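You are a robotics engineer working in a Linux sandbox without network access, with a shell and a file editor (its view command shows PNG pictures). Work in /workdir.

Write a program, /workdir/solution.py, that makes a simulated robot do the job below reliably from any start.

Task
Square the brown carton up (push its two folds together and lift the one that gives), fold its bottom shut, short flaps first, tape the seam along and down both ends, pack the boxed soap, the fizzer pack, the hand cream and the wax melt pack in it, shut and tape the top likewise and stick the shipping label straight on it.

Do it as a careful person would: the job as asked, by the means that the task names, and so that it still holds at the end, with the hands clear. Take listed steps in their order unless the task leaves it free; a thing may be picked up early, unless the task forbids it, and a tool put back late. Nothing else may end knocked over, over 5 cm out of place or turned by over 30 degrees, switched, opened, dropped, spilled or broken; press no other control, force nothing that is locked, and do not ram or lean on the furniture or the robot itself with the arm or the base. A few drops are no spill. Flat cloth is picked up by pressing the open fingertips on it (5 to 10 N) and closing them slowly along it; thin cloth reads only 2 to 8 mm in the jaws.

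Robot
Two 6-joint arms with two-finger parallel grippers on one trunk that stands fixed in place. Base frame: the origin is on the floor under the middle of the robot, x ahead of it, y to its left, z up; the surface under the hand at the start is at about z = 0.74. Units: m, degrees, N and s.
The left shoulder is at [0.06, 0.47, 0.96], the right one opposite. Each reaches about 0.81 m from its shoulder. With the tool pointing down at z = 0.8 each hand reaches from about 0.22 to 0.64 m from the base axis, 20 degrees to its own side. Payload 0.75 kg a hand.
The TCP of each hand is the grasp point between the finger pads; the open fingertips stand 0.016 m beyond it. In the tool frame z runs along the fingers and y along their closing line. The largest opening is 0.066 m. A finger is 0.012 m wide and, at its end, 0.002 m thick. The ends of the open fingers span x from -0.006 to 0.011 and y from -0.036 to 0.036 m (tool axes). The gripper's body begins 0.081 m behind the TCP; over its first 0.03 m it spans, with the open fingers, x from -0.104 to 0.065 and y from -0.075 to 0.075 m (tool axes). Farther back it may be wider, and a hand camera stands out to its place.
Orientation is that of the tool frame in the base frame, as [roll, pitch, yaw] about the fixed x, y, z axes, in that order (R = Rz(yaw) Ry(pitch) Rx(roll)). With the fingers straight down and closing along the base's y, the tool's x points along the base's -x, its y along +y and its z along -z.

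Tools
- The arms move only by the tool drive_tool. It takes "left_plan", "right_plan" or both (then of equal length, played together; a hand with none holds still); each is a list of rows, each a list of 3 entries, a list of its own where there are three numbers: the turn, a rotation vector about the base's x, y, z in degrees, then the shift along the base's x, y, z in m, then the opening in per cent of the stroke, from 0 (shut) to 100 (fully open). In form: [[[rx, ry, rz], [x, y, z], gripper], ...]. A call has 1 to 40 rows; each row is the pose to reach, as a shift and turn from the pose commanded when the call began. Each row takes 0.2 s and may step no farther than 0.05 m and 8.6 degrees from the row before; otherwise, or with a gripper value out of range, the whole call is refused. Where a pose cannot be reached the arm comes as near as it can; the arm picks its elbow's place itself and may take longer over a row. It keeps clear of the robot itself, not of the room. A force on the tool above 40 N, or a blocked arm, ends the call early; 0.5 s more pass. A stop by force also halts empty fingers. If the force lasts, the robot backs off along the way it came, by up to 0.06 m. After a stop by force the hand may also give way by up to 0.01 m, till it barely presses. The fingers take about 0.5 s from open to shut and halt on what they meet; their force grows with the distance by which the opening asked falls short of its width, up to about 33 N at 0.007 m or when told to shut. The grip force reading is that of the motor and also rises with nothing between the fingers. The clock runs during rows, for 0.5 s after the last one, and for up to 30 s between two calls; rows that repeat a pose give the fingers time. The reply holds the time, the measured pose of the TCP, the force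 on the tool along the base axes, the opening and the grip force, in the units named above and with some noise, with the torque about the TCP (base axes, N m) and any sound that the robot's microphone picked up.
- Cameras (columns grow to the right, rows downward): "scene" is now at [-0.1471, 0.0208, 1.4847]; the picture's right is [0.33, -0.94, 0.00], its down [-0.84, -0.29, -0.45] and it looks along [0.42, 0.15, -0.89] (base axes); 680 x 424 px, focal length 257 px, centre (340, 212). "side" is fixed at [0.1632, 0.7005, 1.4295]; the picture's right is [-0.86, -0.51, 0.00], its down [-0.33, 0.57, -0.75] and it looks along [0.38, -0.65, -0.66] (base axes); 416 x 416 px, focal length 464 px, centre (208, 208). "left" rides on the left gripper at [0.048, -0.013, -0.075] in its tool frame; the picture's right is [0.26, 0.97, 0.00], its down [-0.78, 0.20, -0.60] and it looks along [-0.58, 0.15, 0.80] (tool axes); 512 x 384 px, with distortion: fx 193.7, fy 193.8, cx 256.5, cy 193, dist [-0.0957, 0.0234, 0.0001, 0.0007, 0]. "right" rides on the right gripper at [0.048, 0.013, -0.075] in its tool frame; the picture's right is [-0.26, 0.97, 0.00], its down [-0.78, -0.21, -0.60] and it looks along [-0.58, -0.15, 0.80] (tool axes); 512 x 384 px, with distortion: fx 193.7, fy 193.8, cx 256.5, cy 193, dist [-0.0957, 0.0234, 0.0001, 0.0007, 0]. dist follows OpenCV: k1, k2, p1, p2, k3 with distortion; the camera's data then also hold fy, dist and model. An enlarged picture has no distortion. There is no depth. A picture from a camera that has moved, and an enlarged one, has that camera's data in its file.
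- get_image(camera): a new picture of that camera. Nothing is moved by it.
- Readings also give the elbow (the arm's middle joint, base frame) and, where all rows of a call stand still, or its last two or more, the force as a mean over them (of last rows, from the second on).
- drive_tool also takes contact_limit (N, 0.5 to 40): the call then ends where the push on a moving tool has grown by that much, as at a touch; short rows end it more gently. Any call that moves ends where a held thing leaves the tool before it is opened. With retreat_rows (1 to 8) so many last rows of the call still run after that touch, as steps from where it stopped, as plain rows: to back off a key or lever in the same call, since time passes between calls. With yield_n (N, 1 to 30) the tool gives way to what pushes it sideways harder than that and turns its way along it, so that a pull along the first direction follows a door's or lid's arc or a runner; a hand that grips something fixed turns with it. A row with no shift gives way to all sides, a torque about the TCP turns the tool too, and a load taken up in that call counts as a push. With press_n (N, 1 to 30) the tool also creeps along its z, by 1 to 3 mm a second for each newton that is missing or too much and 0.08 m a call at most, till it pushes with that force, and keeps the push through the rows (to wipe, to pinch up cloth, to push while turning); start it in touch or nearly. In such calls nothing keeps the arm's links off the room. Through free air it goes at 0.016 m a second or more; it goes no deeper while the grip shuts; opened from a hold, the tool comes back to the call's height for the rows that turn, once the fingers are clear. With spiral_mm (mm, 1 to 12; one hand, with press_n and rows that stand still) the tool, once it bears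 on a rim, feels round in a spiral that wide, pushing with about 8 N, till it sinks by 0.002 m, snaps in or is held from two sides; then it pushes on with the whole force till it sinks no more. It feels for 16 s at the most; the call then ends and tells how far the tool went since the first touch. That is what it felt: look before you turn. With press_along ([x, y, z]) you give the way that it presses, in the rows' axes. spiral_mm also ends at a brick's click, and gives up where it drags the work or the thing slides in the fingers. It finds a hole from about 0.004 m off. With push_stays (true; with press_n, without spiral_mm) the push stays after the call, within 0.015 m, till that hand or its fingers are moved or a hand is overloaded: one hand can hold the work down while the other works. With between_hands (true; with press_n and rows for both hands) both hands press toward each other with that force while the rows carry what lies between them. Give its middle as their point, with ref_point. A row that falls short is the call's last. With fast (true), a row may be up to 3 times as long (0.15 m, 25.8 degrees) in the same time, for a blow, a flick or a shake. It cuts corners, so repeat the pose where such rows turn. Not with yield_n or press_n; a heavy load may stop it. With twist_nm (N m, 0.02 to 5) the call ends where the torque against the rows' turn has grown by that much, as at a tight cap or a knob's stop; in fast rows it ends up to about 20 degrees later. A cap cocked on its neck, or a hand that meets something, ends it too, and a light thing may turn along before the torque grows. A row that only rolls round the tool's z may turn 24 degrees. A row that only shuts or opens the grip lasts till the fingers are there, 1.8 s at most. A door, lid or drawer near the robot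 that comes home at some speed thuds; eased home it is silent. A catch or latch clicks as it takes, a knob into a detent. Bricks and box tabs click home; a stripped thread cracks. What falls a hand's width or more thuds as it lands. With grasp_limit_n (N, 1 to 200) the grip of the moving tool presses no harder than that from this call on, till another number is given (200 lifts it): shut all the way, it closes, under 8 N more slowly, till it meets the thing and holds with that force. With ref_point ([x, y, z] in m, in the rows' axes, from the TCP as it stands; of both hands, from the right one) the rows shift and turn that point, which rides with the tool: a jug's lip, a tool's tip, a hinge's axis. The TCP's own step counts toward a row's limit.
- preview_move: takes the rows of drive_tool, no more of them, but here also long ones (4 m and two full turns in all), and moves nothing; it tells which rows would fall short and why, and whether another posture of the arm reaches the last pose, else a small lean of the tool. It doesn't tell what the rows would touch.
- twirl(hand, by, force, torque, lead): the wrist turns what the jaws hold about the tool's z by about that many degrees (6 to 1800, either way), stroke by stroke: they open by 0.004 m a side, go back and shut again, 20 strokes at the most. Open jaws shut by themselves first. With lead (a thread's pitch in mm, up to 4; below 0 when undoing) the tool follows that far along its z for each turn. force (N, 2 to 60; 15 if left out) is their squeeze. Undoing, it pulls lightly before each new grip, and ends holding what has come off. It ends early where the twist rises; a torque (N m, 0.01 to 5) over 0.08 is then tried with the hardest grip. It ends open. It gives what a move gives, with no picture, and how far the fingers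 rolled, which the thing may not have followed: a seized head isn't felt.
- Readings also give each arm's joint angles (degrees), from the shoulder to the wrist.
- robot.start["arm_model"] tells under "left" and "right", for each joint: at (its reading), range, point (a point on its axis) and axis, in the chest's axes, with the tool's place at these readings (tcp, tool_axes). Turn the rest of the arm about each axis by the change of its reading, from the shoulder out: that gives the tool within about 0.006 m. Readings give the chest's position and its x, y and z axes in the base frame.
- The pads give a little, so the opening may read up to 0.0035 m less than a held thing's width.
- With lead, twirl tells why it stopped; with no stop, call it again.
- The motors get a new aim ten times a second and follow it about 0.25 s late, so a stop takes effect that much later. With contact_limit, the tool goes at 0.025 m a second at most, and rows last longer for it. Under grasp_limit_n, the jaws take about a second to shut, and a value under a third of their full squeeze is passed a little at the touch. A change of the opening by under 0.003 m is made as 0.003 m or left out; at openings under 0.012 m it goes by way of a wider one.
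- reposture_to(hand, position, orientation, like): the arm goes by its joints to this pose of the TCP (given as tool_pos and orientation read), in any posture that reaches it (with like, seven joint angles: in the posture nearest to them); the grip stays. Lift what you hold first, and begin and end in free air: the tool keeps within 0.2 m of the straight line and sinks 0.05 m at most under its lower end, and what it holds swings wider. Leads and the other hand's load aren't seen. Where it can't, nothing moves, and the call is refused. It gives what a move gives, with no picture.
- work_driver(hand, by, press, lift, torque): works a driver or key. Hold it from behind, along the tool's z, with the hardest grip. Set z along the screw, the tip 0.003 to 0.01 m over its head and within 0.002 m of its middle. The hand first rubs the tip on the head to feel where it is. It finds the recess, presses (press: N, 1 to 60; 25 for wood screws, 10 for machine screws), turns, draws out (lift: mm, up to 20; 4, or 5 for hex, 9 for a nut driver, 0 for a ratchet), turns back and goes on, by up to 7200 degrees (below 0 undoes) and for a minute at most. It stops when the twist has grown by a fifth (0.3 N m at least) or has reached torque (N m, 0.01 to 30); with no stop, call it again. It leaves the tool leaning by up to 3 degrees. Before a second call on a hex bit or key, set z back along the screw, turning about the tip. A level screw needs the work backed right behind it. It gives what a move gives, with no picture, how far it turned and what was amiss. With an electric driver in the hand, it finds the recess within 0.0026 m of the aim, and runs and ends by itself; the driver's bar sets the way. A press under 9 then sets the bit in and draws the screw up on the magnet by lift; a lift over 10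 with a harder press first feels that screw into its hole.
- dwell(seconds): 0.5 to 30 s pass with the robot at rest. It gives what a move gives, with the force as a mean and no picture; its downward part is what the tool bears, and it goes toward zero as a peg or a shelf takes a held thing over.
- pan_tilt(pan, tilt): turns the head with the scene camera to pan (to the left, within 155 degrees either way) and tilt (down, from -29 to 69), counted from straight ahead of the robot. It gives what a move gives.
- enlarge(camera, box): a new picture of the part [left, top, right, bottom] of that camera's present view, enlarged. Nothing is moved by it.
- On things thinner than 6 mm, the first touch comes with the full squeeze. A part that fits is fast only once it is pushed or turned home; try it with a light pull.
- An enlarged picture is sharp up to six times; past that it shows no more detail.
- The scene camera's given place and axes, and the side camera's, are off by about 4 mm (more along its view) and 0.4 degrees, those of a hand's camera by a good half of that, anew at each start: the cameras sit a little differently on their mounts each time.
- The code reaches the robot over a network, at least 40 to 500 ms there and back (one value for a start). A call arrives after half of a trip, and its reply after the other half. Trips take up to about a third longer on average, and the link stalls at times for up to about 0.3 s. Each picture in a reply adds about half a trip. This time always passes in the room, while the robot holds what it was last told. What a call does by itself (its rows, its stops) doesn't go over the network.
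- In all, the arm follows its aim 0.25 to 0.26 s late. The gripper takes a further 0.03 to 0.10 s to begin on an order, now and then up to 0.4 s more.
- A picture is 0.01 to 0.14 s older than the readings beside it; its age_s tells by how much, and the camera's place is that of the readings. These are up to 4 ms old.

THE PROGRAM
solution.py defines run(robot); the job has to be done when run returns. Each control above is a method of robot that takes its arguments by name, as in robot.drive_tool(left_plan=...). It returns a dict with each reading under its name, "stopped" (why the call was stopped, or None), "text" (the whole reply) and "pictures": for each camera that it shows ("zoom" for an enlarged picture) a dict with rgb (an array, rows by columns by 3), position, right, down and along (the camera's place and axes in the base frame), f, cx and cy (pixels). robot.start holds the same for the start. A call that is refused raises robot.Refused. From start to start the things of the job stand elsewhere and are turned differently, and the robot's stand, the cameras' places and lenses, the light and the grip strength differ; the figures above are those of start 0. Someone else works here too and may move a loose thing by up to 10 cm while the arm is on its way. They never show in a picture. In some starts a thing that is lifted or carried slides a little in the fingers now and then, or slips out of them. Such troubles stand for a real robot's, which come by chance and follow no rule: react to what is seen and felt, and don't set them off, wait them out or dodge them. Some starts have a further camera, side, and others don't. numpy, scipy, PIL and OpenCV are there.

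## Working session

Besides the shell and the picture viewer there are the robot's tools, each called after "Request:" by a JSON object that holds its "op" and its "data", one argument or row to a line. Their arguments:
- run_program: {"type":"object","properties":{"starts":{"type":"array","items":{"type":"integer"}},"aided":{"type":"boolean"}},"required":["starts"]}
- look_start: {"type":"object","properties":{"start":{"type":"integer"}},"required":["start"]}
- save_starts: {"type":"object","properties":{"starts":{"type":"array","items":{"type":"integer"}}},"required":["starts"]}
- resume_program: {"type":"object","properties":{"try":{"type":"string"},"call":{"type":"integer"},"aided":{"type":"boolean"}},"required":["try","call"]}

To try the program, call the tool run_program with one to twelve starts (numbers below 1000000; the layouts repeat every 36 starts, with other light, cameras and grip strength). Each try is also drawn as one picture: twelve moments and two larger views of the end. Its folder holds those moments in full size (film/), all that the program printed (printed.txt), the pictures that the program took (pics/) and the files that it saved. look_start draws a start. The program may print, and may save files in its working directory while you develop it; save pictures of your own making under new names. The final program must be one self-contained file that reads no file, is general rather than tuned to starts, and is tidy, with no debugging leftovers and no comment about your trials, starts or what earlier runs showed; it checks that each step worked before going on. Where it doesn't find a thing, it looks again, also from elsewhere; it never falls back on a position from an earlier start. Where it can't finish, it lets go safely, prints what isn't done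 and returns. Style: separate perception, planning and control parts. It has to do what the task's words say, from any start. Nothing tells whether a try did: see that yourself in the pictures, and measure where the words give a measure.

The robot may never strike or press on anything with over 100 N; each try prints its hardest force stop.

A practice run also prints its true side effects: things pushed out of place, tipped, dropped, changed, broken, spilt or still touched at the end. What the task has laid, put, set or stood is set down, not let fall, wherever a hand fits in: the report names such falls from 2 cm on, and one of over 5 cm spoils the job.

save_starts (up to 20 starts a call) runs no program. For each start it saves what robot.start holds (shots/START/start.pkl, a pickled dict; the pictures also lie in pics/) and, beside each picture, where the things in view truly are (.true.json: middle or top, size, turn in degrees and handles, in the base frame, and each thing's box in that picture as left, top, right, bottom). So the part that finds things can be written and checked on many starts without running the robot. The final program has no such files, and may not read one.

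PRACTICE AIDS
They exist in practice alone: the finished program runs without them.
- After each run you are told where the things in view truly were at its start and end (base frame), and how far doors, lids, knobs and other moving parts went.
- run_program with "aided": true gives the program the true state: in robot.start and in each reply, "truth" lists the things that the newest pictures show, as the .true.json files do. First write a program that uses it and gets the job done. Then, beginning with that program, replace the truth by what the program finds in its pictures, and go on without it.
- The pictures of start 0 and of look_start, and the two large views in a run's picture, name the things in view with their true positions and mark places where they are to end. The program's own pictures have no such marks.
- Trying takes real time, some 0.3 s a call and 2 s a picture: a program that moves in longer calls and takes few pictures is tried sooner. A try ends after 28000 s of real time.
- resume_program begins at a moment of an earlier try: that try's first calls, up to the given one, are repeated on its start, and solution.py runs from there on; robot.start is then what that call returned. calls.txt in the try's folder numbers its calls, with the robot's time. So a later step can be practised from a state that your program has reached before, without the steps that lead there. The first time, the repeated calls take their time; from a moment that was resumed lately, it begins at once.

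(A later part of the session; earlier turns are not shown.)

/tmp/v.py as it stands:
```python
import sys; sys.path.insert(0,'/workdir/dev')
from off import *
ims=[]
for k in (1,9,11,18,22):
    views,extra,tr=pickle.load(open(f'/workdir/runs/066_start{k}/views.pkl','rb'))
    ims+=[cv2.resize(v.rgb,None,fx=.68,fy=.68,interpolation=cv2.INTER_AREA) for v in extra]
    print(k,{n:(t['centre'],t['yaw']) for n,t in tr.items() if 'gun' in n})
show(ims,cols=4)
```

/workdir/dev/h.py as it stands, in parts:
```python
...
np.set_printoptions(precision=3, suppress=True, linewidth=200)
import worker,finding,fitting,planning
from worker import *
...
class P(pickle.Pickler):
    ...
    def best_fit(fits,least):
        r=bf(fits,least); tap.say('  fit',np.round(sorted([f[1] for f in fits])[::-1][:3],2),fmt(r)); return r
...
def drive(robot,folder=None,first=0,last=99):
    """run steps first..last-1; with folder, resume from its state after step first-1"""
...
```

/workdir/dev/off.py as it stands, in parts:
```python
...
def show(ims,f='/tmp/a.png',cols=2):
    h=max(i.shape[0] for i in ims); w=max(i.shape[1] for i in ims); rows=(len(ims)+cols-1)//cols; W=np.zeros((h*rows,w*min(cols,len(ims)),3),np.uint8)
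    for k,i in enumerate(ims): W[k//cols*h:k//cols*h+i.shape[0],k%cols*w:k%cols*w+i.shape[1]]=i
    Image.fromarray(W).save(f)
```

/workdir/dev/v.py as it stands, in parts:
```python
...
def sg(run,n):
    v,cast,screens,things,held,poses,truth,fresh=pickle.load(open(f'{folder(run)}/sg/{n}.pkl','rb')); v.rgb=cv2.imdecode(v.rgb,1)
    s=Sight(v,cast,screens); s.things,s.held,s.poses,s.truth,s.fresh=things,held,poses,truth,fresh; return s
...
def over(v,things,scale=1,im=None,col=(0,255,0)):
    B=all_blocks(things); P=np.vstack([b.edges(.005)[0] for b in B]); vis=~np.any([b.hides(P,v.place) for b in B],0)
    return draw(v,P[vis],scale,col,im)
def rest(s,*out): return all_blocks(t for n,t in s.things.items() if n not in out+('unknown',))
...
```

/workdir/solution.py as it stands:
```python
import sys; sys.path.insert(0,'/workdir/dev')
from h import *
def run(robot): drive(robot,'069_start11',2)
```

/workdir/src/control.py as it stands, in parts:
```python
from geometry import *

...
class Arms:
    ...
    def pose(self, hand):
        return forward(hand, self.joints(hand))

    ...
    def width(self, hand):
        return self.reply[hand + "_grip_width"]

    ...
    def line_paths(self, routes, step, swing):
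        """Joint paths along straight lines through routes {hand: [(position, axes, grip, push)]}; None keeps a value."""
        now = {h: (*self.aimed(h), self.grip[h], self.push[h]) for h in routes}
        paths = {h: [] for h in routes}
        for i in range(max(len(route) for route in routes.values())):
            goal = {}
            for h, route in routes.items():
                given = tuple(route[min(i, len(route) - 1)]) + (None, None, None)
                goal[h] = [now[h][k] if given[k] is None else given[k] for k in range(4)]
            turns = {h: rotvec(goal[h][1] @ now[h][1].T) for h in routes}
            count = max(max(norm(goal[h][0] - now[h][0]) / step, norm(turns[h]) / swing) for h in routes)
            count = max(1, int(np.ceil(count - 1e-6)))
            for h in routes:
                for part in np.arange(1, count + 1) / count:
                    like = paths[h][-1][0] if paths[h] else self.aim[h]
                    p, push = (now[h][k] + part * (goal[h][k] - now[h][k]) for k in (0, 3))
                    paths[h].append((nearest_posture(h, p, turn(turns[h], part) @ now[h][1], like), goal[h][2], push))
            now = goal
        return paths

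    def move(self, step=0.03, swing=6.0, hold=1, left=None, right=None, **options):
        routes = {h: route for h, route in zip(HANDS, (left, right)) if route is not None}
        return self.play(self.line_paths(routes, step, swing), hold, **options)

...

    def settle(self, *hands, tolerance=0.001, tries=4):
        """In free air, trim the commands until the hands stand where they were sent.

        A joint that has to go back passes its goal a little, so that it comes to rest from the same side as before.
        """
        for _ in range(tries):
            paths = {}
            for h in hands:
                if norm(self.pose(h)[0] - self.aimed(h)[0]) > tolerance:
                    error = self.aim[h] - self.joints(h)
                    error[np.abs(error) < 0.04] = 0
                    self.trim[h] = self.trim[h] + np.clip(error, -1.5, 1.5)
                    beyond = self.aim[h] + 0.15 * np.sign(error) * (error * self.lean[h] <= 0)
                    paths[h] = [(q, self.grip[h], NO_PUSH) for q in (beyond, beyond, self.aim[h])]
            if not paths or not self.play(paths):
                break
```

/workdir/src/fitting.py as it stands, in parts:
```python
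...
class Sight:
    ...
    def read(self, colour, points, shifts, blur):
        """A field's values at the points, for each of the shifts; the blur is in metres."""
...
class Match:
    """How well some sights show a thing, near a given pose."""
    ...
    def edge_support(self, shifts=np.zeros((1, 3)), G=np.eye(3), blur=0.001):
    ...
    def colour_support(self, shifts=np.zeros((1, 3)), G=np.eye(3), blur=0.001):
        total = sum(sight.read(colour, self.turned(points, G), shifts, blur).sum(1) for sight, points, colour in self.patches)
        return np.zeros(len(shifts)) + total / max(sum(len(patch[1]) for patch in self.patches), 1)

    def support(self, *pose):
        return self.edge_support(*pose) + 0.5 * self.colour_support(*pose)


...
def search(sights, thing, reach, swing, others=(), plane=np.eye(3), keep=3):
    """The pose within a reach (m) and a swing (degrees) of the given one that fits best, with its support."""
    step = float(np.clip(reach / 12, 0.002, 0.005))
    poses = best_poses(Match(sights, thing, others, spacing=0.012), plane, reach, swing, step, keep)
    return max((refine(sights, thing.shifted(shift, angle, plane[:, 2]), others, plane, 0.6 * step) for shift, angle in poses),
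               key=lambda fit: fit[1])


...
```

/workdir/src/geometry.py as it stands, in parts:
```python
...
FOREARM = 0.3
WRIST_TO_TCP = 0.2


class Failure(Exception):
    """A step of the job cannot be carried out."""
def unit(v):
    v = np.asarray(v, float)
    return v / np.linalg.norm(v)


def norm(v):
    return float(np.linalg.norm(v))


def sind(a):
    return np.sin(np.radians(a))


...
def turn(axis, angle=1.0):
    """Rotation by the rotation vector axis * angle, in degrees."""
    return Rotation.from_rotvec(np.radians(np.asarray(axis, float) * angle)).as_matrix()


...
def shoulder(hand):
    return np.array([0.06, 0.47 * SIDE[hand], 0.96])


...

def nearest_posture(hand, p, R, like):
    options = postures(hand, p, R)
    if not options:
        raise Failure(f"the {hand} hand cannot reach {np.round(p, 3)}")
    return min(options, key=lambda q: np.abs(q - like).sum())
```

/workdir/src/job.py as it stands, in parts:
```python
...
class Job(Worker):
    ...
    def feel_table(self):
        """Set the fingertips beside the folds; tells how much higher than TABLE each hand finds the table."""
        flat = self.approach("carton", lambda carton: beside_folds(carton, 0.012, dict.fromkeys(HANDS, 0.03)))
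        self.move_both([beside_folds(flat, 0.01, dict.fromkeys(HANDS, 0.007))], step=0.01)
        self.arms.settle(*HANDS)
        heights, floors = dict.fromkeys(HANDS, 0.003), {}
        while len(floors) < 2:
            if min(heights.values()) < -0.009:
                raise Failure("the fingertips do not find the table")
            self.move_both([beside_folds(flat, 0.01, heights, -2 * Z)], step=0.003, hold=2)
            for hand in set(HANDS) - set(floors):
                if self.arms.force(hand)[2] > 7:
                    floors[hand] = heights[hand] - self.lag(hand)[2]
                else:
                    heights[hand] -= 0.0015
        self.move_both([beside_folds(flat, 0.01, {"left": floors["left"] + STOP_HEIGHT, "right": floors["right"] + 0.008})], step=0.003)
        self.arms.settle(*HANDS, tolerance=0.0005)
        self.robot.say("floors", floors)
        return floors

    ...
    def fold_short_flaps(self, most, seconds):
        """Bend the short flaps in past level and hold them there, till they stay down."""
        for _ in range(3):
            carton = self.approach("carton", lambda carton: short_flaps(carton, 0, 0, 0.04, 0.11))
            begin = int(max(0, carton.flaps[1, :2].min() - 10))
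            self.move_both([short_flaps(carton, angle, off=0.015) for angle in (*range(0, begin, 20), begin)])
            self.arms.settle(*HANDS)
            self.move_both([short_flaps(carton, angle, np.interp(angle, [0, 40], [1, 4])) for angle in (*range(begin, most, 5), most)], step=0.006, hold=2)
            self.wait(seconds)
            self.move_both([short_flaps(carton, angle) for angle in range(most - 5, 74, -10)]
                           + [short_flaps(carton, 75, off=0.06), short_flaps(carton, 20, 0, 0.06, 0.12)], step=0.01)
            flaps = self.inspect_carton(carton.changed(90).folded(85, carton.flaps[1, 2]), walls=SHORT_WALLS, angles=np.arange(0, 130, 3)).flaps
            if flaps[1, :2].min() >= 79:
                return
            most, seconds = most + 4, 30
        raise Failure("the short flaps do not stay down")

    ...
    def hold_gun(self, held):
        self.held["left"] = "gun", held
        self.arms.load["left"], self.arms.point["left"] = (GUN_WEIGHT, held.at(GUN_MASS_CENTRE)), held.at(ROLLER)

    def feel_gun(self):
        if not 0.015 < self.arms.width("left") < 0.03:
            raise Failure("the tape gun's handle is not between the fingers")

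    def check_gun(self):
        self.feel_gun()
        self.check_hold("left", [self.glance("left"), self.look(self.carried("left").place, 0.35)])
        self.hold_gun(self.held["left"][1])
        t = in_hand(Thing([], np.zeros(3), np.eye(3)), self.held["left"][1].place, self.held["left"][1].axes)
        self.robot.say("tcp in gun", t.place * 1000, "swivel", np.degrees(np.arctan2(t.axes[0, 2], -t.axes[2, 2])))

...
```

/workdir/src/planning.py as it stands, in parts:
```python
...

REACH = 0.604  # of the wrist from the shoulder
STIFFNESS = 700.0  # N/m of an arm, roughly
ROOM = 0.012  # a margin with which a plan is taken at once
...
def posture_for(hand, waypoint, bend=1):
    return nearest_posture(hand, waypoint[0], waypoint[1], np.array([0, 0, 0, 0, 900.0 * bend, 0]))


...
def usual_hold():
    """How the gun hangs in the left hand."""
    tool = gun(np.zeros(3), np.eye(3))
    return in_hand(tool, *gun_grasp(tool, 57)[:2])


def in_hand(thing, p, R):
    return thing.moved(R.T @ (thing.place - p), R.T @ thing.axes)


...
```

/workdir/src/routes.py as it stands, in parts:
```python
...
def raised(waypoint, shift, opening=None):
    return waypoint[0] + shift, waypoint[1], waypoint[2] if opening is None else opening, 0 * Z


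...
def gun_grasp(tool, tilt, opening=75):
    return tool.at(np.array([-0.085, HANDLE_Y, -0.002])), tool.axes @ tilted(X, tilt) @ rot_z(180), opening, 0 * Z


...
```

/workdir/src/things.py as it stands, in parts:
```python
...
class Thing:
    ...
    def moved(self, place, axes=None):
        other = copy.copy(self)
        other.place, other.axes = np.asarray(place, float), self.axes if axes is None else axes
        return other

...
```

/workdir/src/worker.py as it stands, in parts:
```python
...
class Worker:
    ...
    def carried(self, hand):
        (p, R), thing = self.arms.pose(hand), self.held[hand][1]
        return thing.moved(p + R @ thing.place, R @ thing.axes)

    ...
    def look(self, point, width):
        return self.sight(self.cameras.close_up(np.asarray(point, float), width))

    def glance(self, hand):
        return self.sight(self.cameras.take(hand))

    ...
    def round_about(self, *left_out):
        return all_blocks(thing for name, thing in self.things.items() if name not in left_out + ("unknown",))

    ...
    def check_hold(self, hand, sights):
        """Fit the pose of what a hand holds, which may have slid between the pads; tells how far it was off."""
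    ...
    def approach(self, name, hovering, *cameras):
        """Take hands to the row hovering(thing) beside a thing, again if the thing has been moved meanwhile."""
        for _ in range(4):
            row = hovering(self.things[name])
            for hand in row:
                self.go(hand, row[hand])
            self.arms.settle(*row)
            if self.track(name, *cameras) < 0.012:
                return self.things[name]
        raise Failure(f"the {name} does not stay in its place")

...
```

View /tmp/a.png

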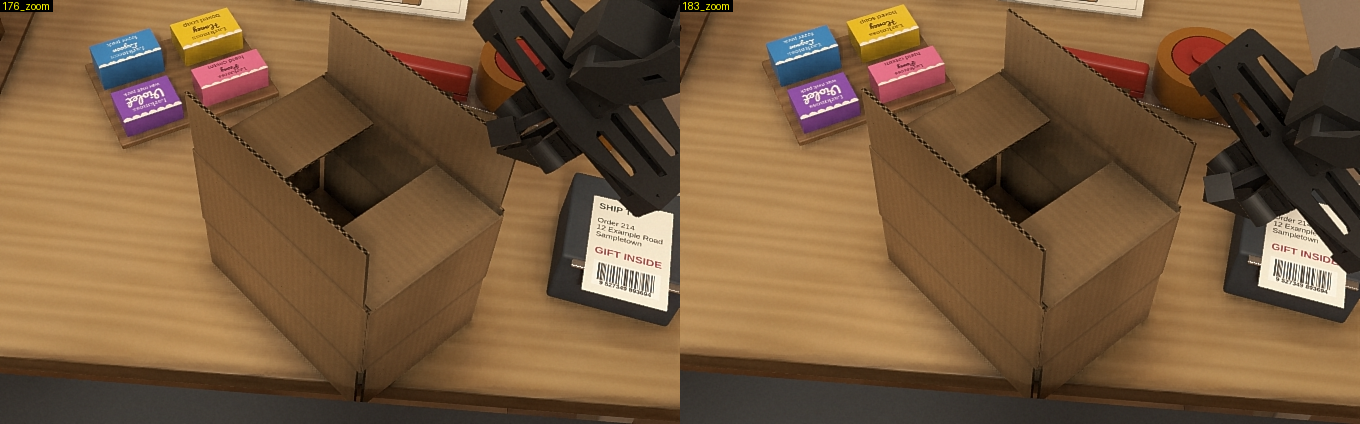

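```bash
cd /workdir && python - <<'E'
def sub(f,a,b,n=1):
    s=open(f).read(); assert a in s,(f,a); open(f,'w').write(s.replace(a,b) if n==0 else s.replace(a,b,n))
open('dev/ed.py','w').write('''def sub(f,a,b,n=1):
    f='/workdir/src/'+f+'.py' if '/' not in f else f
    s=open(f).read(); assert a in s,(f,a); open(f,'w').write(s.replace(a,b) if n==0 else s.replace(a,b,n))
def between(f,a,b,new):
    f='/workdir/src/'+f+'.py' if '/' not in f else f
    s=open(f).read(); i=s.index(a); j=s.index(b,i) if b else len(s); open(f,'w').write(s[:i]+new+s[j:])
def stub(*a): open('/workdir/solution.py','w').write(f"import sys; sys.path.insert(0,'/workdir/dev')\\nfrom h import *\\ndef run(robot): drive(robot,*{a!r})\\n")
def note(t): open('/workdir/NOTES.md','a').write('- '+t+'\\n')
''')
import sys; sys.path.insert(0,'dev')
from ed import *
sub('geometry','WRIST_TO_TCP = 0.2\n','WRIST_TO_TCP = 0.2\nREACH = 0.604  # of the wrist from the shoulder\n')
sub('planning','REACH = 0.604  # of the wrist from the shoulder\n','')
sub('geometry','''def nearest_posture(''','''def within_reach(hand, p, R):
    """A position drawn in toward the shoulder, by up to 3 cm, if the arm is too short for it."""
    wrist = p - WRIST_TO_TCP * R[:, 2] - shoulder(hand)
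    return p - unit(wrist) * np.clip(norm(wrist) - REACH, 0, 0.03)


def nearest_posture(''')
sub('control','''                    paths[h].append((nearest_posture(h, p, turn(turns[h], part) @ now[h][1], like), goal[h][2], push))''',
'''                    R = turn(turns[h], part) @ now[h][1]
                    paths[h].append((nearest_posture(h, within_reach(h, p, R), R, like), goal[h][2], push))''')
sub('planning','return nearest_posture(hand, waypoint[0], waypoint[1], np','return nearest_posture(hand, within_reach(hand, *waypoint[:2]), waypoint[1], np')
sub('control','tolerance=0.001, tries=4','tolerance=0.0013, tries=3')
sub('worker','self.arms.settle(*row)','self.arms.settle(*row, tolerance=0.003)')
sub('job','self.arms.settle(*HANDS, tolerance=0.0005)','self.arms.settle(*HANDS, tolerance=0.0008)')
sub('job','walls=SHORT_WALLS, angles=np.arange(0, 130, 3)','walls=SHORT_WALLS, angles=np.arange(66, 130, 3)')
note('dev/ed.py (sub, between, stub, note) for edits; dev/v.py RUN N.. overlays saved sights (runs/X/sg); commands resolve ~1mm so settle tolerance 1.3mm')
stub('070_start11',3)
E
```

```text
(no output)
```

Request:
{"op": "resume_program", "data": {
  "try": "070_start11",
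  "call": 125,
  "aided": true
}}

```text
start 11: the program ran to its end; ended at 652 s after 86 calls; force stops 0; side effects: none; picture: runs/071_start11/film.png
truly, at the start (base frame, m): brown carton middle [0.413, 0.078, 0.742], turned -84.0 degrees; boxed soap middle [0.683, 0.194, 0.763], turned 121.0 degrees; brown carton inside top [0.369, 0.074, 0.818], turned -84.0 degrees; fizzer pack middle [0.63, 0.283, 0.767], turned 121.0 degrees; hand cream middle [0.612, 0.154, 0.764], turned 121.0 degrees; wax melt pack middle [0.56, 0.245, 0.761], turned 121.0 degrees; shipping label middle [0.361, -0.267, 0.815], turned -103.0 degrees; brown carton back bottom flap middle [0.339, -0.08, 0.751], turned to 0.0 degrees (shut 90.0, open 0.0); pink rosette middle [0.538, 0.474, 0.786], turned -90.0 degrees; brown carton back wall middle [0.428, -0.071, 0.751], turned to 178.0 degrees (shut 90.0, open 0.0); brown carton front bottom flap middle [0.325, 0.069, 0.742], turned to 0.0 degrees (shut 90.0, open 0.0); brown carton left bottom flap middle [0.325, 0.105, 0.748], turned to 0.0 degrees (shut 90.0, open 0.0); brown carton left wall middle [0.41, 0.113, 0.748], turned to 2.0 degrees (shut 90.0, open 0.0); label feeder middle [0.386, -0.272, 0.777], turned -103.0 degrees; brown carton left top flap middle [0.494, 0.121, 0.748], turned to 0.0 degrees (shut 90.0, open 0.0); hat box price card middle [0.612, 0.47, 0.783], turned -90.0 degrees
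truly, at the end (base frame, m): brown carton middle [0.289, 0.063, 0.866], turned -136.0 degrees; boxed soap middle [0.683, 0.194, 0.763], turned 121.0 degrees; brown carton inside top [0.342, 0.008, 0.911], turned -136.0 degrees; fizzer pack middle [0.63, 0.283, 0.767], turned 121.0 degrees; hand cream middle [0.612, 0.154, 0.764], turned 121.0 degrees; wax melt pack middle [0.56, 0.245, 0.761], turned 121.0 degrees; shipping label middle [0.361, -0.267, 0.815], turned -103.0 degrees; brown carton left bottom flap middle [0.399, 0.061, 0.913], turned to 90.3 degrees (shut 90.0, open 0.0); brown carton left wall middle [0.425, 0.088, 0.866], turned to 92.4 degrees (shut 90.0, open 0.0); brown carton front bottom flap middle [0.316, 0.036, 0.917], turned to 90.3 degrees (shut 90.0, open 0.0); brown carton back bottom flap middle [0.374, -0.015, 0.917], turned to 90.3 degrees (shut 90.0, open 0.0); brown carton left top flap middle [0.425, 0.088, 0.782], turned to 0.0 degrees (shut 90.0, open 0.0); brown carton back wall middle [0.401, -0.042, 0.866], turned to 87.6 degrees (shut 90.0, open 0.0); brown carton right bottom flap middle [0.291, -0.04, 0.913], turned to 90.1 degrees (shut 90.0, open 0.0); brown carton front top flap middle [0.29, 0.062, 0.778], turned to 2.0 degrees (shut 90.0, open 0.0); order board middle [0.622, 0.218, 0.744], turned 121.0 degrees
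truly, parts that move: brown carton back bottom flap turns from 90 (shut) to 0 (open) degrees: 0 at the start, -7.2 to 90.3 on the way, 90.3 at the end; brown carton back wall turns from 90 (shut) to 0 (open) degrees: 178 at the start, 87.6 to 178 on the way, 87.6 at the end; brown carton front bottom flap turns from 90 (shut) to 0 (open) degrees: 0 at the start, -1 to 90.3 on the way, 90.3 at the end; brown carton left bottom flap turns from 90 (shut) to 0 (open) degrees: 0 at the start, 0 to 147.9 on the way, 90.3 at the end; brown carton left wall turns from 90 (shut) to 0 (open) degrees: 2 at the start, 2 to 92.4 on the way, 92.4 at the end; brown carton left top flap turns from 90 (shut) to 0 (open) degrees: 0 at the start, 0 to 0 on the way, 0 at the end; brown carton back top flap turns from 90 (shut) to 0 (open) degrees: 0 at the start, -0.8 to 2.1 on the way, -0.8 at the end; brown carton right wall turns from 90 (shut) to 0 (open) degrees: 89.4 at the start, 87.4 to 92.4 on the way, 92.4 at the end
FAILED 5 tape the bottom Failure('the tape does not cover the seam and both ends') call 211
```

```bash
cd /workdir && cat runs/071_start11/dev.log | cut -c1-200 | grep -v '  fit' | head -50; ls runs/071_start11/sg | tr '\n' ' '
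```

```text
[125] == 3 fold the short bottom flaps
[131]  track carton 0 (0.343,0.008,0.866 y45.7) sh91 fl[0, 0, 0, 0] | true [0.291, 0.064, 0.866] y-133.0 t90 babf=-1 lew=88 riw=88
[139]  seek carton (0.342,0.005,0.866 y44.4) sh90 fl[92, 92, 0, 0] | true [0.291, 0.062, 0.866] y-134.0 t90 babf=-1 frbf=-1 lebf=92 lew=87 ribf=92 riw=87
[139] SAVED s4
[139] == 4 fold the long bottom flaps
[144]  track carton 5 (0.342,0.002,0.866 y45.4) sh90 fl[92, 92, 0, 0] | true [0.291, 0.062, 0.866] y-134.0 t90 babf=-1 frbf=-1 frtf=1 lebf=92 lew=87 ribf=92 riw=87
[147] lag [array([ 0.002,  0.001, -0.   ]), array([-0.004,  0.002,  0.001])]
[148] lag [array([ 0.003,  0.001, -0.001]), array([-0.005,  0.005, -0.001])]
[151]  seek carton (0.344,0.003,0.866 y44.5) sh90 fl[90, 90, 52, 54] | true [0.292, 0.06, 0.866] y-135.0 t90 babf=53 batf=1 frbf=53 lebf=90 lew=89 ribf=88 riw=89
[151] SAVED s5
[151] == 5 tape the bottom
[154]  track hand cream 2 (0.610,0.150,0.764 y-60.3) | true [0.612 0.154 0.764] y121.0 t0
[155]  track gun 0 (0.636,-0.200,0.769 y-101.6) | true 
[156]   plan take the tape gun 11 
[160]  track gun 0 (0.636,-0.200,0.769 y-101.6) | true [ 0.638 -0.197  0.769] y-102.0 t0
[171]  track gun 2 (0.568,-0.022,0.769 y-85.8) | true [ 0.569 -0.019  0.769] y-85.0 t0
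[173] gun width 0.0217 tilt 30
[177] tcp in gun [-83.143 -26.5     0.215] swivel 32.748433148089866
[177]   transit left 3 5
[180]  track carton 1 (0.344,0.003,0.866 y44.4) sh90 fl[90, 90, 52, 54] | true [0.292, 0.06, 0.866] y-135.0 t90 babf=53 frbf=53 lebf=90 lew=89 ribf=88 riw=89
[183]  seek carton (0.346,0.007,0.866 y44.2) sh90 fl[90, 90, 90, 90] | true [0.289, 0.058, 0.866] y-135.0 t90 babf=90 batf=1 frbf=90 lebf=90 lew=92 ribf=90
[184] roller [-148.    2.  -43.] F [-0.4 -1.5 -0.3]
[187] tcp in gun [-94.24 -26.5   11.67] swivel 28.74815455785098
[188] drive_tool ['heard: rip, rip, rip, rip']
[188] roller [-92. -12.   3.] F [-2.8 -2.9 -4.8]
[189] drive_tool ['heard: rip, rip']
[189] roller [-59.   2.   3.] F [ 0.6 -5.9  4.9]
[191] drive_tool ['heard: rip, rip, rip, rip']
[192] drive_tool ['heard: rip, rip']
[193] drive_tool ['heard: rip, rip']
[193] roller [91.  5. -3.] F [-5.2  0.3  2.5]
[194] drive_tool ['heard: rip']
[196] roller [140.   4.   0.] F [-4.4  0.3 -4.4]
[197] roller [81.  5.  8.] F [ 5.7 -1.6 -3.1]
[198] drive_tool ['heard: rip, rip']
[198] roller [ 73.   2. -17.] F [1.6 0.2 6.6]
[199] roller [ 74.  -6. -14.] F [ 4.1 -0.1  6.2]
[200] drive_tool ['heard: rip, snap']
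[200] roller [184.   2.  57.] F [-4.7 -0.2 -6.6]
[207]   plan look from nearby 65 
[207]   transit left 2 0
[211] tape [0.975 0.688 0.001]
[211] FAILED Traceback (most recent call last):
  File "/workdir/dev/h.py", line 88, in drive
    try: step()
         ~~~~^^
  File "/workdir/src/job.py", line 213, in tape_seam
    self.check_tape()
    ~~~~~~~~~~~~~~~^^
  File "/workdir/src/job.py", line 316, in check_tape
131.pkl 139.pkl 144.pkl 151.pkl 153.pkl 154.pkl 155.pkl 159.pkl 160.pkl 164.pkl 165.pkl 170.pkl 171.pkl 176.pkl 177.pkl 180.pkl 183.pkl 186.pkl 187.pkl 210.pkl 211.pkl 
```

```bash
cd /workdir && python dev/v.py 71 176 177 186 187 210 211; sed -n '/^\[18[4-9]\]/,/^\[200\]/p' runs/071_start11/trace.log | cut -c1-150
```

```text
[184] L p[214.1,-118.0,1063.1] lag[3.2,-0.2,-7.2] push[0,0,0] F[0,-2,0] w22 | [0.289, 0.058, 0.867] y-135.0 t90 babf=90 batf=1 frbf=90 lebf=90 lew=92 
[185] L p[216.9,-118.2,1055.5] lag[0.5,-0.1,0.4] push[0,0,0] F[-1,-1,-2] w22 | [0.289, 0.058, 0.867] y-135.0 t90 babf=90 batf=1 frbf=90 lebf=90 lew=92
[188] L p[244.6,-89.4,1116.9] lag[-21.6,-7.3,-1.9] push[6,6,1] F[-3,-3,-5] w23 | [0.289, 0.059, 0.867] y-135.0 t90 babf=90 batf=1 frbf=90 lebf=90 lew=
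[189] L p[270.2,-53.4,1119.7] lag[-3.5,-0.8,12.3] push[1,1,-11] F[1,-6,5] w22 | [0.289, 0.059, 0.866] y-135.0 t90 babf=90 frbf=90 lebf=90 lew=92 ribf=
[190] R p[444.6,-134.8,1024.7] lag[-1.3,-1.0,-2.5] push[0,0,0] F[4,2,-1] w66 | [0.289, 0.059, 0.866] y-135.0 t90 babf=90 frbf=90 lebf=90 lew=92 ribf=9
[193] L p[491.5,166.4,1074.3] lag[-3.2,-4.9,13.5] push[1,1,-9] F[-5,0,2] w22 | [0.289, 0.058, 0.866] y-135.0 t90 babf=90 batf=1 frbf=90 lebf=90 lew=92
[194] R p[304.9,-35.5,973.9] lag[-1.7,0.6,-1.7] push[0,0,0] F[-1,-4,0] w66 | [0.289, 0.058, 0.866] y-135.0 t90 babf=90 frbf=90 lebf=90 lew=92 ribf=90 
[195] R p[299.9,-36.9,935.4] lag[3.3,2.0,4.7] push[0,0,-16] F[-6,-8,22] w66 | [0.289, 0.062, 0.866] y-136.0 t90 babf=90 frbf=90 frtf=2 lebf=90 ribf=90
[196] L p[551.7,224.6,1043.4] lag[0.5,-0.9,10.1] push[0,0,-1] F[-4,0,-4] w22 | [0.288, 0.063, 0.866] y-136.0 t90 babf=90 frbf=90 frtf=3 lebf=90 ribf=9
[197] L p[519.2,182.9,1042.5] lag[14.8,23.1,8.4] push[-5,-5,-1] F[6,-2,-3] w22 | [0.288, 0.063, 0.866] y-136.0 t90 babf=90 frbf=90 frtf=3 lebf=90 ribf
[198] L p[518.2,181.1,1008.1] lag[15.9,25.0,-4.2] push[-6,-6,-2] F[2,0,7] w23 | [0.288, 0.063, 0.866] y-136.0 t90 babf=90 frbf=90 frtf=3 lebf=90 ribf=
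[199] L p[472.1,142.1,1072.5] lag[10.4,13.9,-19.2] push[-4,-4,0] F[4,0,6] w24 | [0.288, 0.063, 0.866] y-136.0 t90 babf=90 frbf=90 frtf=3 lebf=90 ribf=
[200] L p[536.9,209.0,1153.9] lag[-1.3,-1.4,6.5] push[0,0,0] F[-5,0,-7] w22 | [0.288, 0.063, 0.866] y-136.0 t90 babf=90 frbf=90 frtf=3 lebf=90 ribf=90
```

View /tmp/a.png

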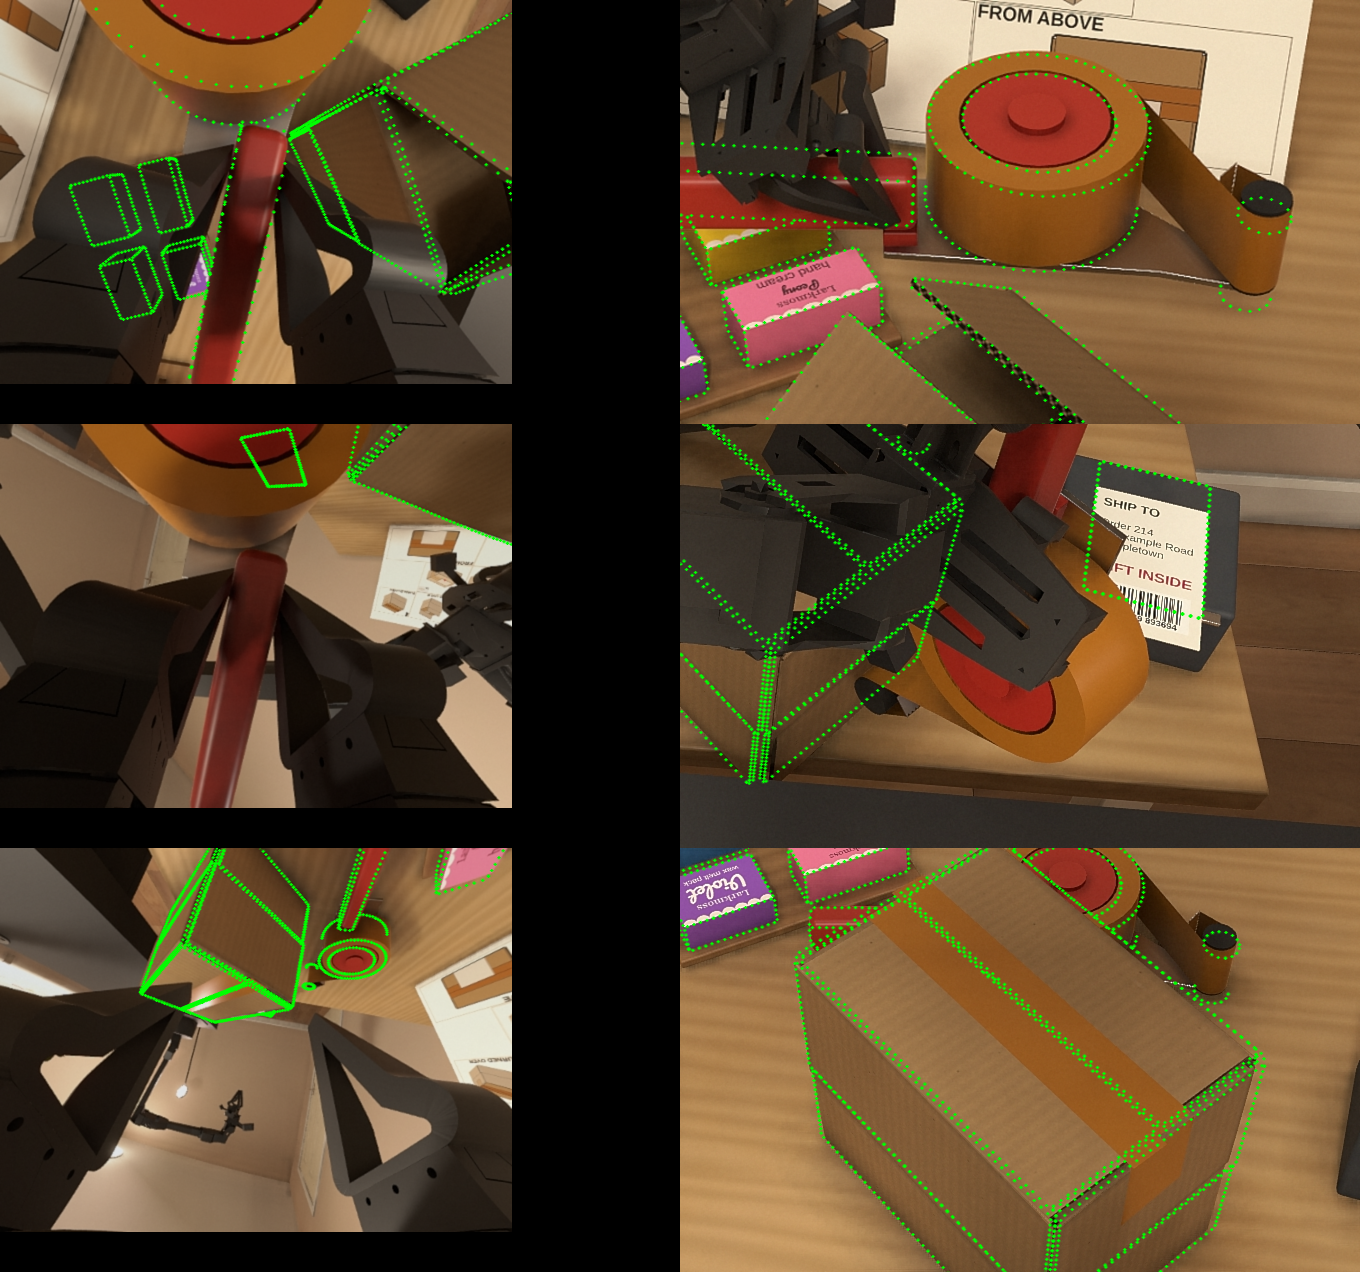

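```bash
cd /workdir && cat > /tmp/t.py <<'E'
from v import *
S=[sg(71,186),sg(71,187)]; s=S[0]; p,R=s.poses['left']; h=s.held['left'][1]; g=h.moved(p+R@h.place,R@h.axes)
t=time.time(); f,sup=search(S,g,.02,25,rest(s),R[:,[2,0,1]]); print(sup,Match(S,g,rest(s)).support(),time.time()-t)
for x in S: print([ (round(Match([x],k,rest(s)).edge_support()[0],2),round(Match([x],k,rest(s)).colour_support()[0],2),Match([x],k,rest(s)).count) for k in (g,f)])
show([over(x.view,[f],1,over(x.view,[g],1),(0,255,255)) for x in S])
E
PYTHONPATH=dev python /tmp/t.py
```

```text
Traceback (most recent call last):
  File "/tmp/t.py", line 1, in <module>
    from v import *
  File "/tmp/v.py", line 2, in <module>
    from off import *
  File "/workdir/dev/off.py", line 2, in <module>
    from st import *
  File "/workdir/dev/st.py", line 1, in <module>
    from x import *
  File "/workdir/dev/x.py", line 3, in <module>
    from survey import *
  File "/workdir/dev/survey.py", line 1, in <module>
    from vision import *
  File "/workdir/src/vision.py", line 2, in <module>
    import cv2
ModuleNotFoundError: No module named 'cv2'
```

View /tmp/a.png

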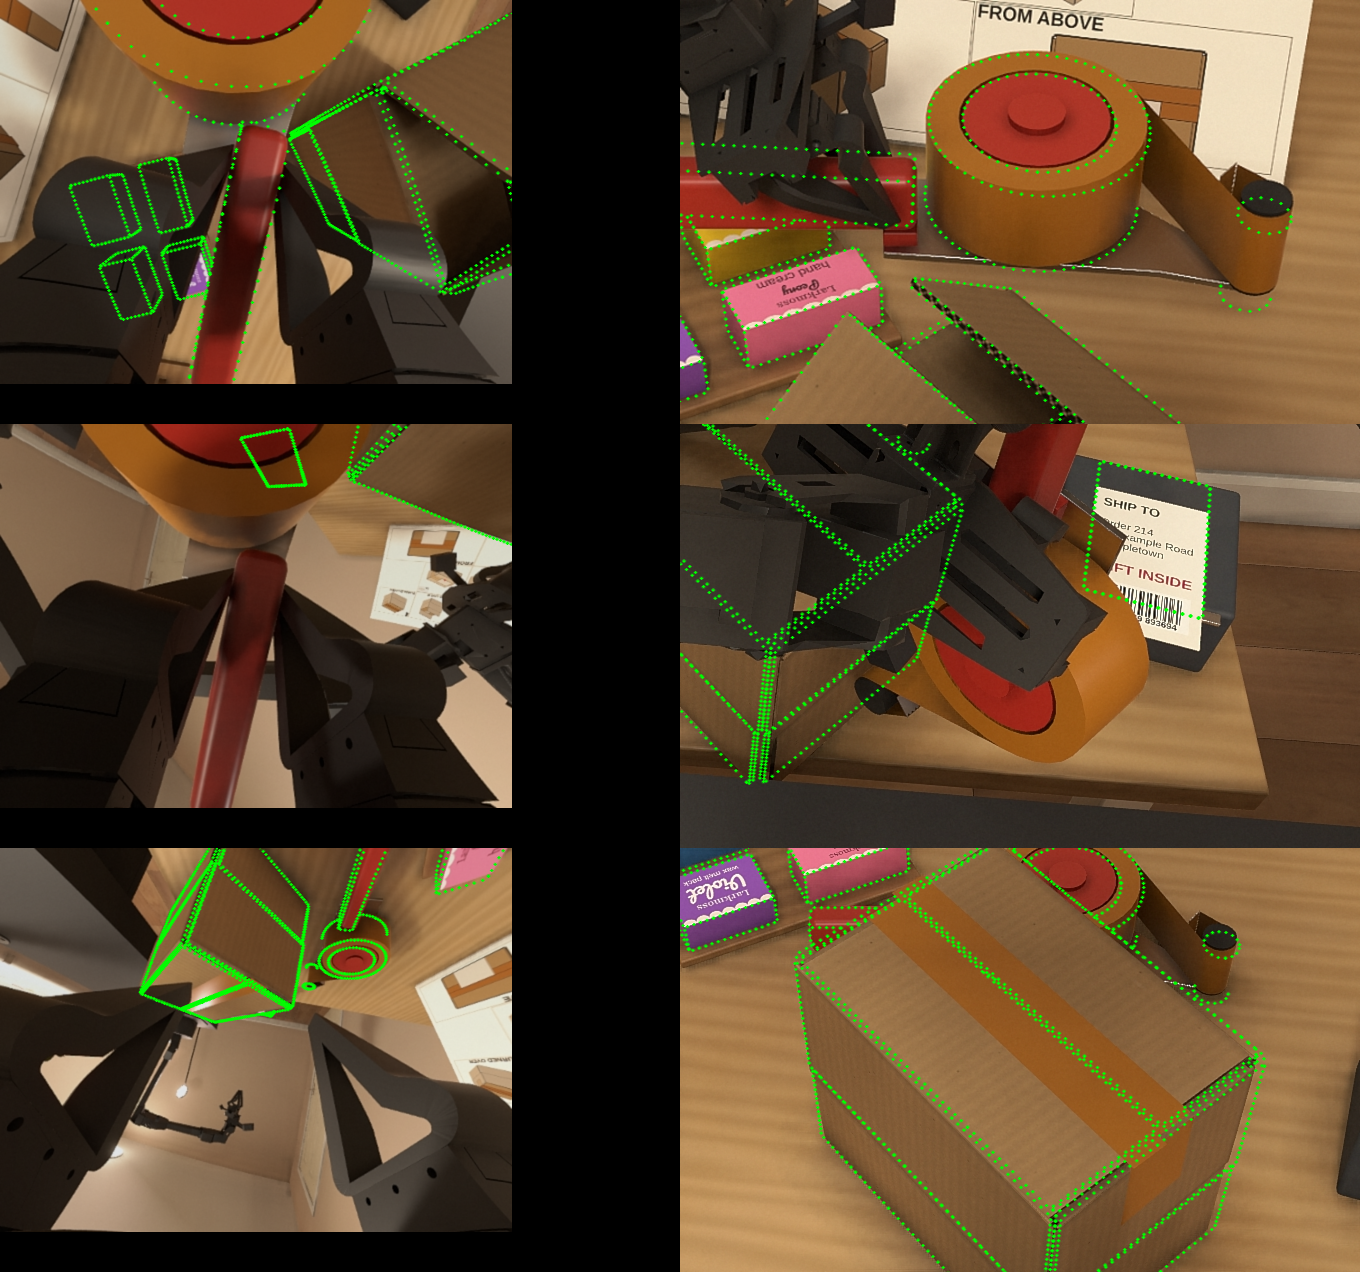

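```bash
cd /workdir && rm -f /tmp/v.py /tmp/a.png; cat > dev/p <<'E'
#!/bin/bash
# run stdin as python with dev helpers
rm -f /tmp/a.png
( echo "import sys; sys.path[:0]=['/workdir/dev']; from v import *; from ed import sub,between as betw,stub,note"; cat ) | python -
E
chmod +x dev/p; tail -n +2 /tmp/t.py | dev/p
```

```text
0.6218098316514542 [0.5138] 0.8708040714263916
[(np.float64(0.35), np.float64(0.44), 112), (np.float64(0.13), np.float64(0.61), 114)]
[(np.float64(0.04), np.float64(0.83), 110), (np.float64(0.39), np.float64(0.8), 123)]
```

View /tmp/a.png

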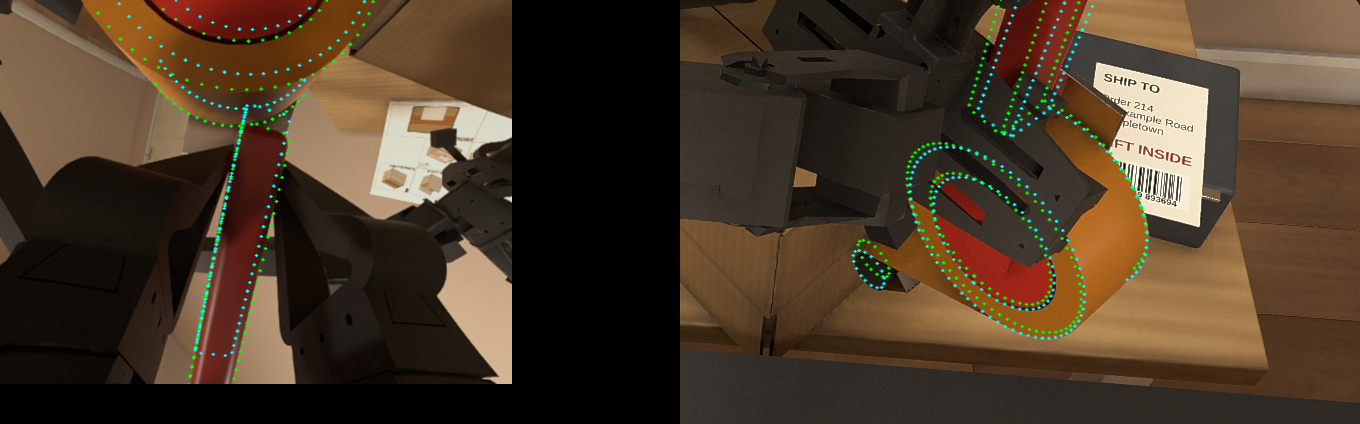

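```bash
cd /workdir && dev/p <<'E'
betw('worker','    def check_hold(','    # ---- moving','''    def check_hold(self, hand, plays=(0,)):
        """Fit the pose of what a hand holds, which may have slid between the pads; tells how far it was off.

        plays are the angles by which it may also be cocked about its own z axis; they don't last.
        """
        (name, before), (p, R), sights = self.held[hand], self.arms.pose(hand), [self.glance(hand)]
        fits = []
        for play in plays:
            thing, support = search(sights, cocked(self.carried(hand), p, play), 0.02, 30, self.round_about(), R[:, [2, 0, 1]], 2)
            fits.append((cocked(thing, p, -play), support))
        found = best_fit(fits, 0.4)
        if found is None:
            raise Failure(f"the {name} is not seen in the {hand} hand")
        self.held[hand] = name, in_hand(found, p, R)
        return gap(before, self.held[hand][1])

''')
sub('worker','def checked(','''def cocked(thing, pivot, angle):
    G = turn(thing.axes[:, 2], angle)
    return thing.moved(pivot + G @ (thing.place - pivot), G @ thing.axes)


def checked(''')
sub('job','self.check_hold("left", [self.glance("left")])','self.check_hold("left")')
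sub('job','self.check_hold("left", [self.glance("left"), self.look(self.carried("left").place, 0.35)])','self.check_hold("left", (-5, -2.5, 0, 2.5, 5)); self.look(self.carried("left").place, 0.35)')
betw('job','        self.move("left", [gun_grasp(tool, tilt, 0)], hold=4','        self.check_gun()\n        return','''        self.move("left", [gun_grasp(tool, tilt, 0)], hold=5, grasp_limit_n=14)
        self.robot.say("gun width", self.arms.width("left"), "tilt", tilt)
        self.feel_gun()
        del self.things["gun"]
        self.hold_gun(usual_hold())
        self.move("left", [raised(grasp, (0.012 + 0.2 * sind(GUN_SWIVEL - tilt)) * Z, 0)], step=0.005, hold=2)
        self.move("left", [(None,)], hold=3, grasp_limit_n=200)
        self.move("left", [raised(grasp, 0.16 * Z - 0.04 * tool.axes[:, 0], 0)], step=0.01, hold=3)
''')
sub('planning','*gun_grasp(tool, 57)','*gun_grasp(tool, GUN_SWIVEL)')
sub('planning','SEAM_YAW = 45.0\n','SEAM_YAW = 45.0\nGUN_SWIVEL = 57.0  # the tilt of the fingers on the tape gun at which its handle lies against the hand\n')
stub('071_start11',5)
E
```

```text
(no output)
```

Request:
{"op": "resume_program", "data": {
  "try": "071_start11",
  "call": 151,
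  "aided": true
}}

```text
start 11: the program ran to its end; ended at 698 s after 75 calls; force stops 1, the hardest at 49 N; side effects: order label is still touched; picture: runs/072_start11/film.png
truly, at the start (base frame, m): brown carton middle [0.413, 0.078, 0.742], turned -84.0 degrees; boxed soap middle [0.683, 0.194, 0.763], turned 121.0 degrees; brown carton inside top [0.369, 0.074, 0.818], turned -84.0 degrees; fizzer pack middle [0.63, 0.283, 0.767], turned 121.0 degrees; hand cream middle [0.612, 0.154, 0.764], turned 121.0 degrees; wax melt pack middle [0.56, 0.245, 0.761], turned 121.0 degrees; shipping label middle [0.361, -0.267, 0.815], turned -103.0 degrees; brown carton back bottom flap middle [0.339, -0.08, 0.751], turned to 0.0 degrees (shut 90.0, open 0.0); pink rosette middle [0.538, 0.474, 0.786], turned -90.0 degrees; brown carton back wall middle [0.428, -0.071, 0.751], turned to 178.0 degrees (shut 90.0, open 0.0); brown carton front bottom flap middle [0.325, 0.069, 0.742], turned to 0.0 degrees (shut 90.0, open 0.0); brown carton left bottom flap middle [0.325, 0.105, 0.748], turned to 0.0 degrees (shut 90.0, open 0.0); brown carton left wall middle [0.41, 0.113, 0.748], turned to 2.0 degrees (shut 90.0, open 0.0); label feeder middle [0.386, -0.272, 0.777], turned -103.0 degrees; brown carton left top flap middle [0.494, 0.121, 0.748], turned to 0.0 degrees (shut 90.0, open 0.0); hat box price card middle [0.612, 0.47, 0.783], turned -90.0 degrees
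truly, at the end (base frame, m): brown carton middle [0.342, -0.005, 0.895], turned -109.0 degrees; boxed soap middle [0.683, 0.194, 0.763], turned 121.0 degrees; fizzer pack middle [0.63, 0.283, 0.767], turned 121.0 degrees; hand cream middle [0.612, 0.154, 0.764], turned 121.0 degrees; wax melt pack middle [0.56, 0.245, 0.761], turned 121.0 degrees; shipping label middle [0.361, -0.267, 0.816], turned -103.0 degrees; brown carton left wall middle [0.38, 0.104, 0.819], turned to 92.4 degrees (shut 90.0, open 0.0); brown carton right wall middle [0.307, -0.107, 0.818], turned to 92.4 degrees (shut 90.0, open 0.0); brown carton left bottom flap middle [0.411, 0.053, 0.817], turned to 90.0 degrees (shut 90.0, open 0.0); brown carton right bottom flap middle [0.364, -0.087, 0.82], turned to 90.0 degrees (shut 90.0, open 0.0); brown carton left top flap middle [0.299, 0.132, 0.819], turned to -0.0 degrees (shut 90.0, open 0.0); brown carton front bottom flap middle [0.39, -0.021, 0.857], turned to 90.3 degrees (shut 90.0, open 0.0); brown carton right top flap middle [0.227, -0.08, 0.819], turned to 0.0 degrees (shut 90.0, open 0.0); brown carton back bottom flap middle [0.392, -0.015, 0.78], turned to 90.3 degrees (shut 90.0, open 0.0); brown carton front top flap middle [0.258, 0.024, 0.894], turned to 1.3 degrees (shut 90.0, open 0.0); brown carton back wall middle [0.344, 0.001, 0.742], turned to 87.6 degrees (shut 90.0, open 0.0)
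truly, parts that move: brown carton back bottom flap turns from 90 (shut) to 0 (open) degrees: 0 at the start, -1.3 to 90.3 on the way, 90.3 at the end; brown carton back wall turns from 90 (shut) to 0 (open) degrees: 178 at the start, 87.6 to 178 on the way, 87.6 at the end; brown carton front bottom flap turns from 90 (shut) to 0 (open) degrees: 0 at the start, -1 to 90.3 on the way, 90.3 at the end; brown carton left bottom flap turns from 90 (shut) to 0 (open) degrees: 0 at the start, 0 to 147.9 on the way, 90 at the end; brown carton left wall turns from 90 (shut) to 0 (open) degrees: 2 at the start, 2 to 92.4 on the way, 92.4 at the end; brown carton left top flap turns from 90 (shut) to 0 (open) degrees: 0 at the start, 0 to 0 on the way, -0 at the end; brown carton right bottom flap turns from 90 (shut) to 0 (open) degrees: -0 at the start, -0 to 145.1 on the way, 90 at the end; brown carton right wall turns from 90 (shut) to 0 (open) degrees: 88 at the start, 87.4 to 92.4 on the way, 92.4 at the end
FAILED 6 lay the carton down Failure('a move ended early: stopped in row 32 (right hand): the force on the tool passed its limit at 49 N (the readings are from after the stop); the commanded pose is now the measured one') call 226
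```

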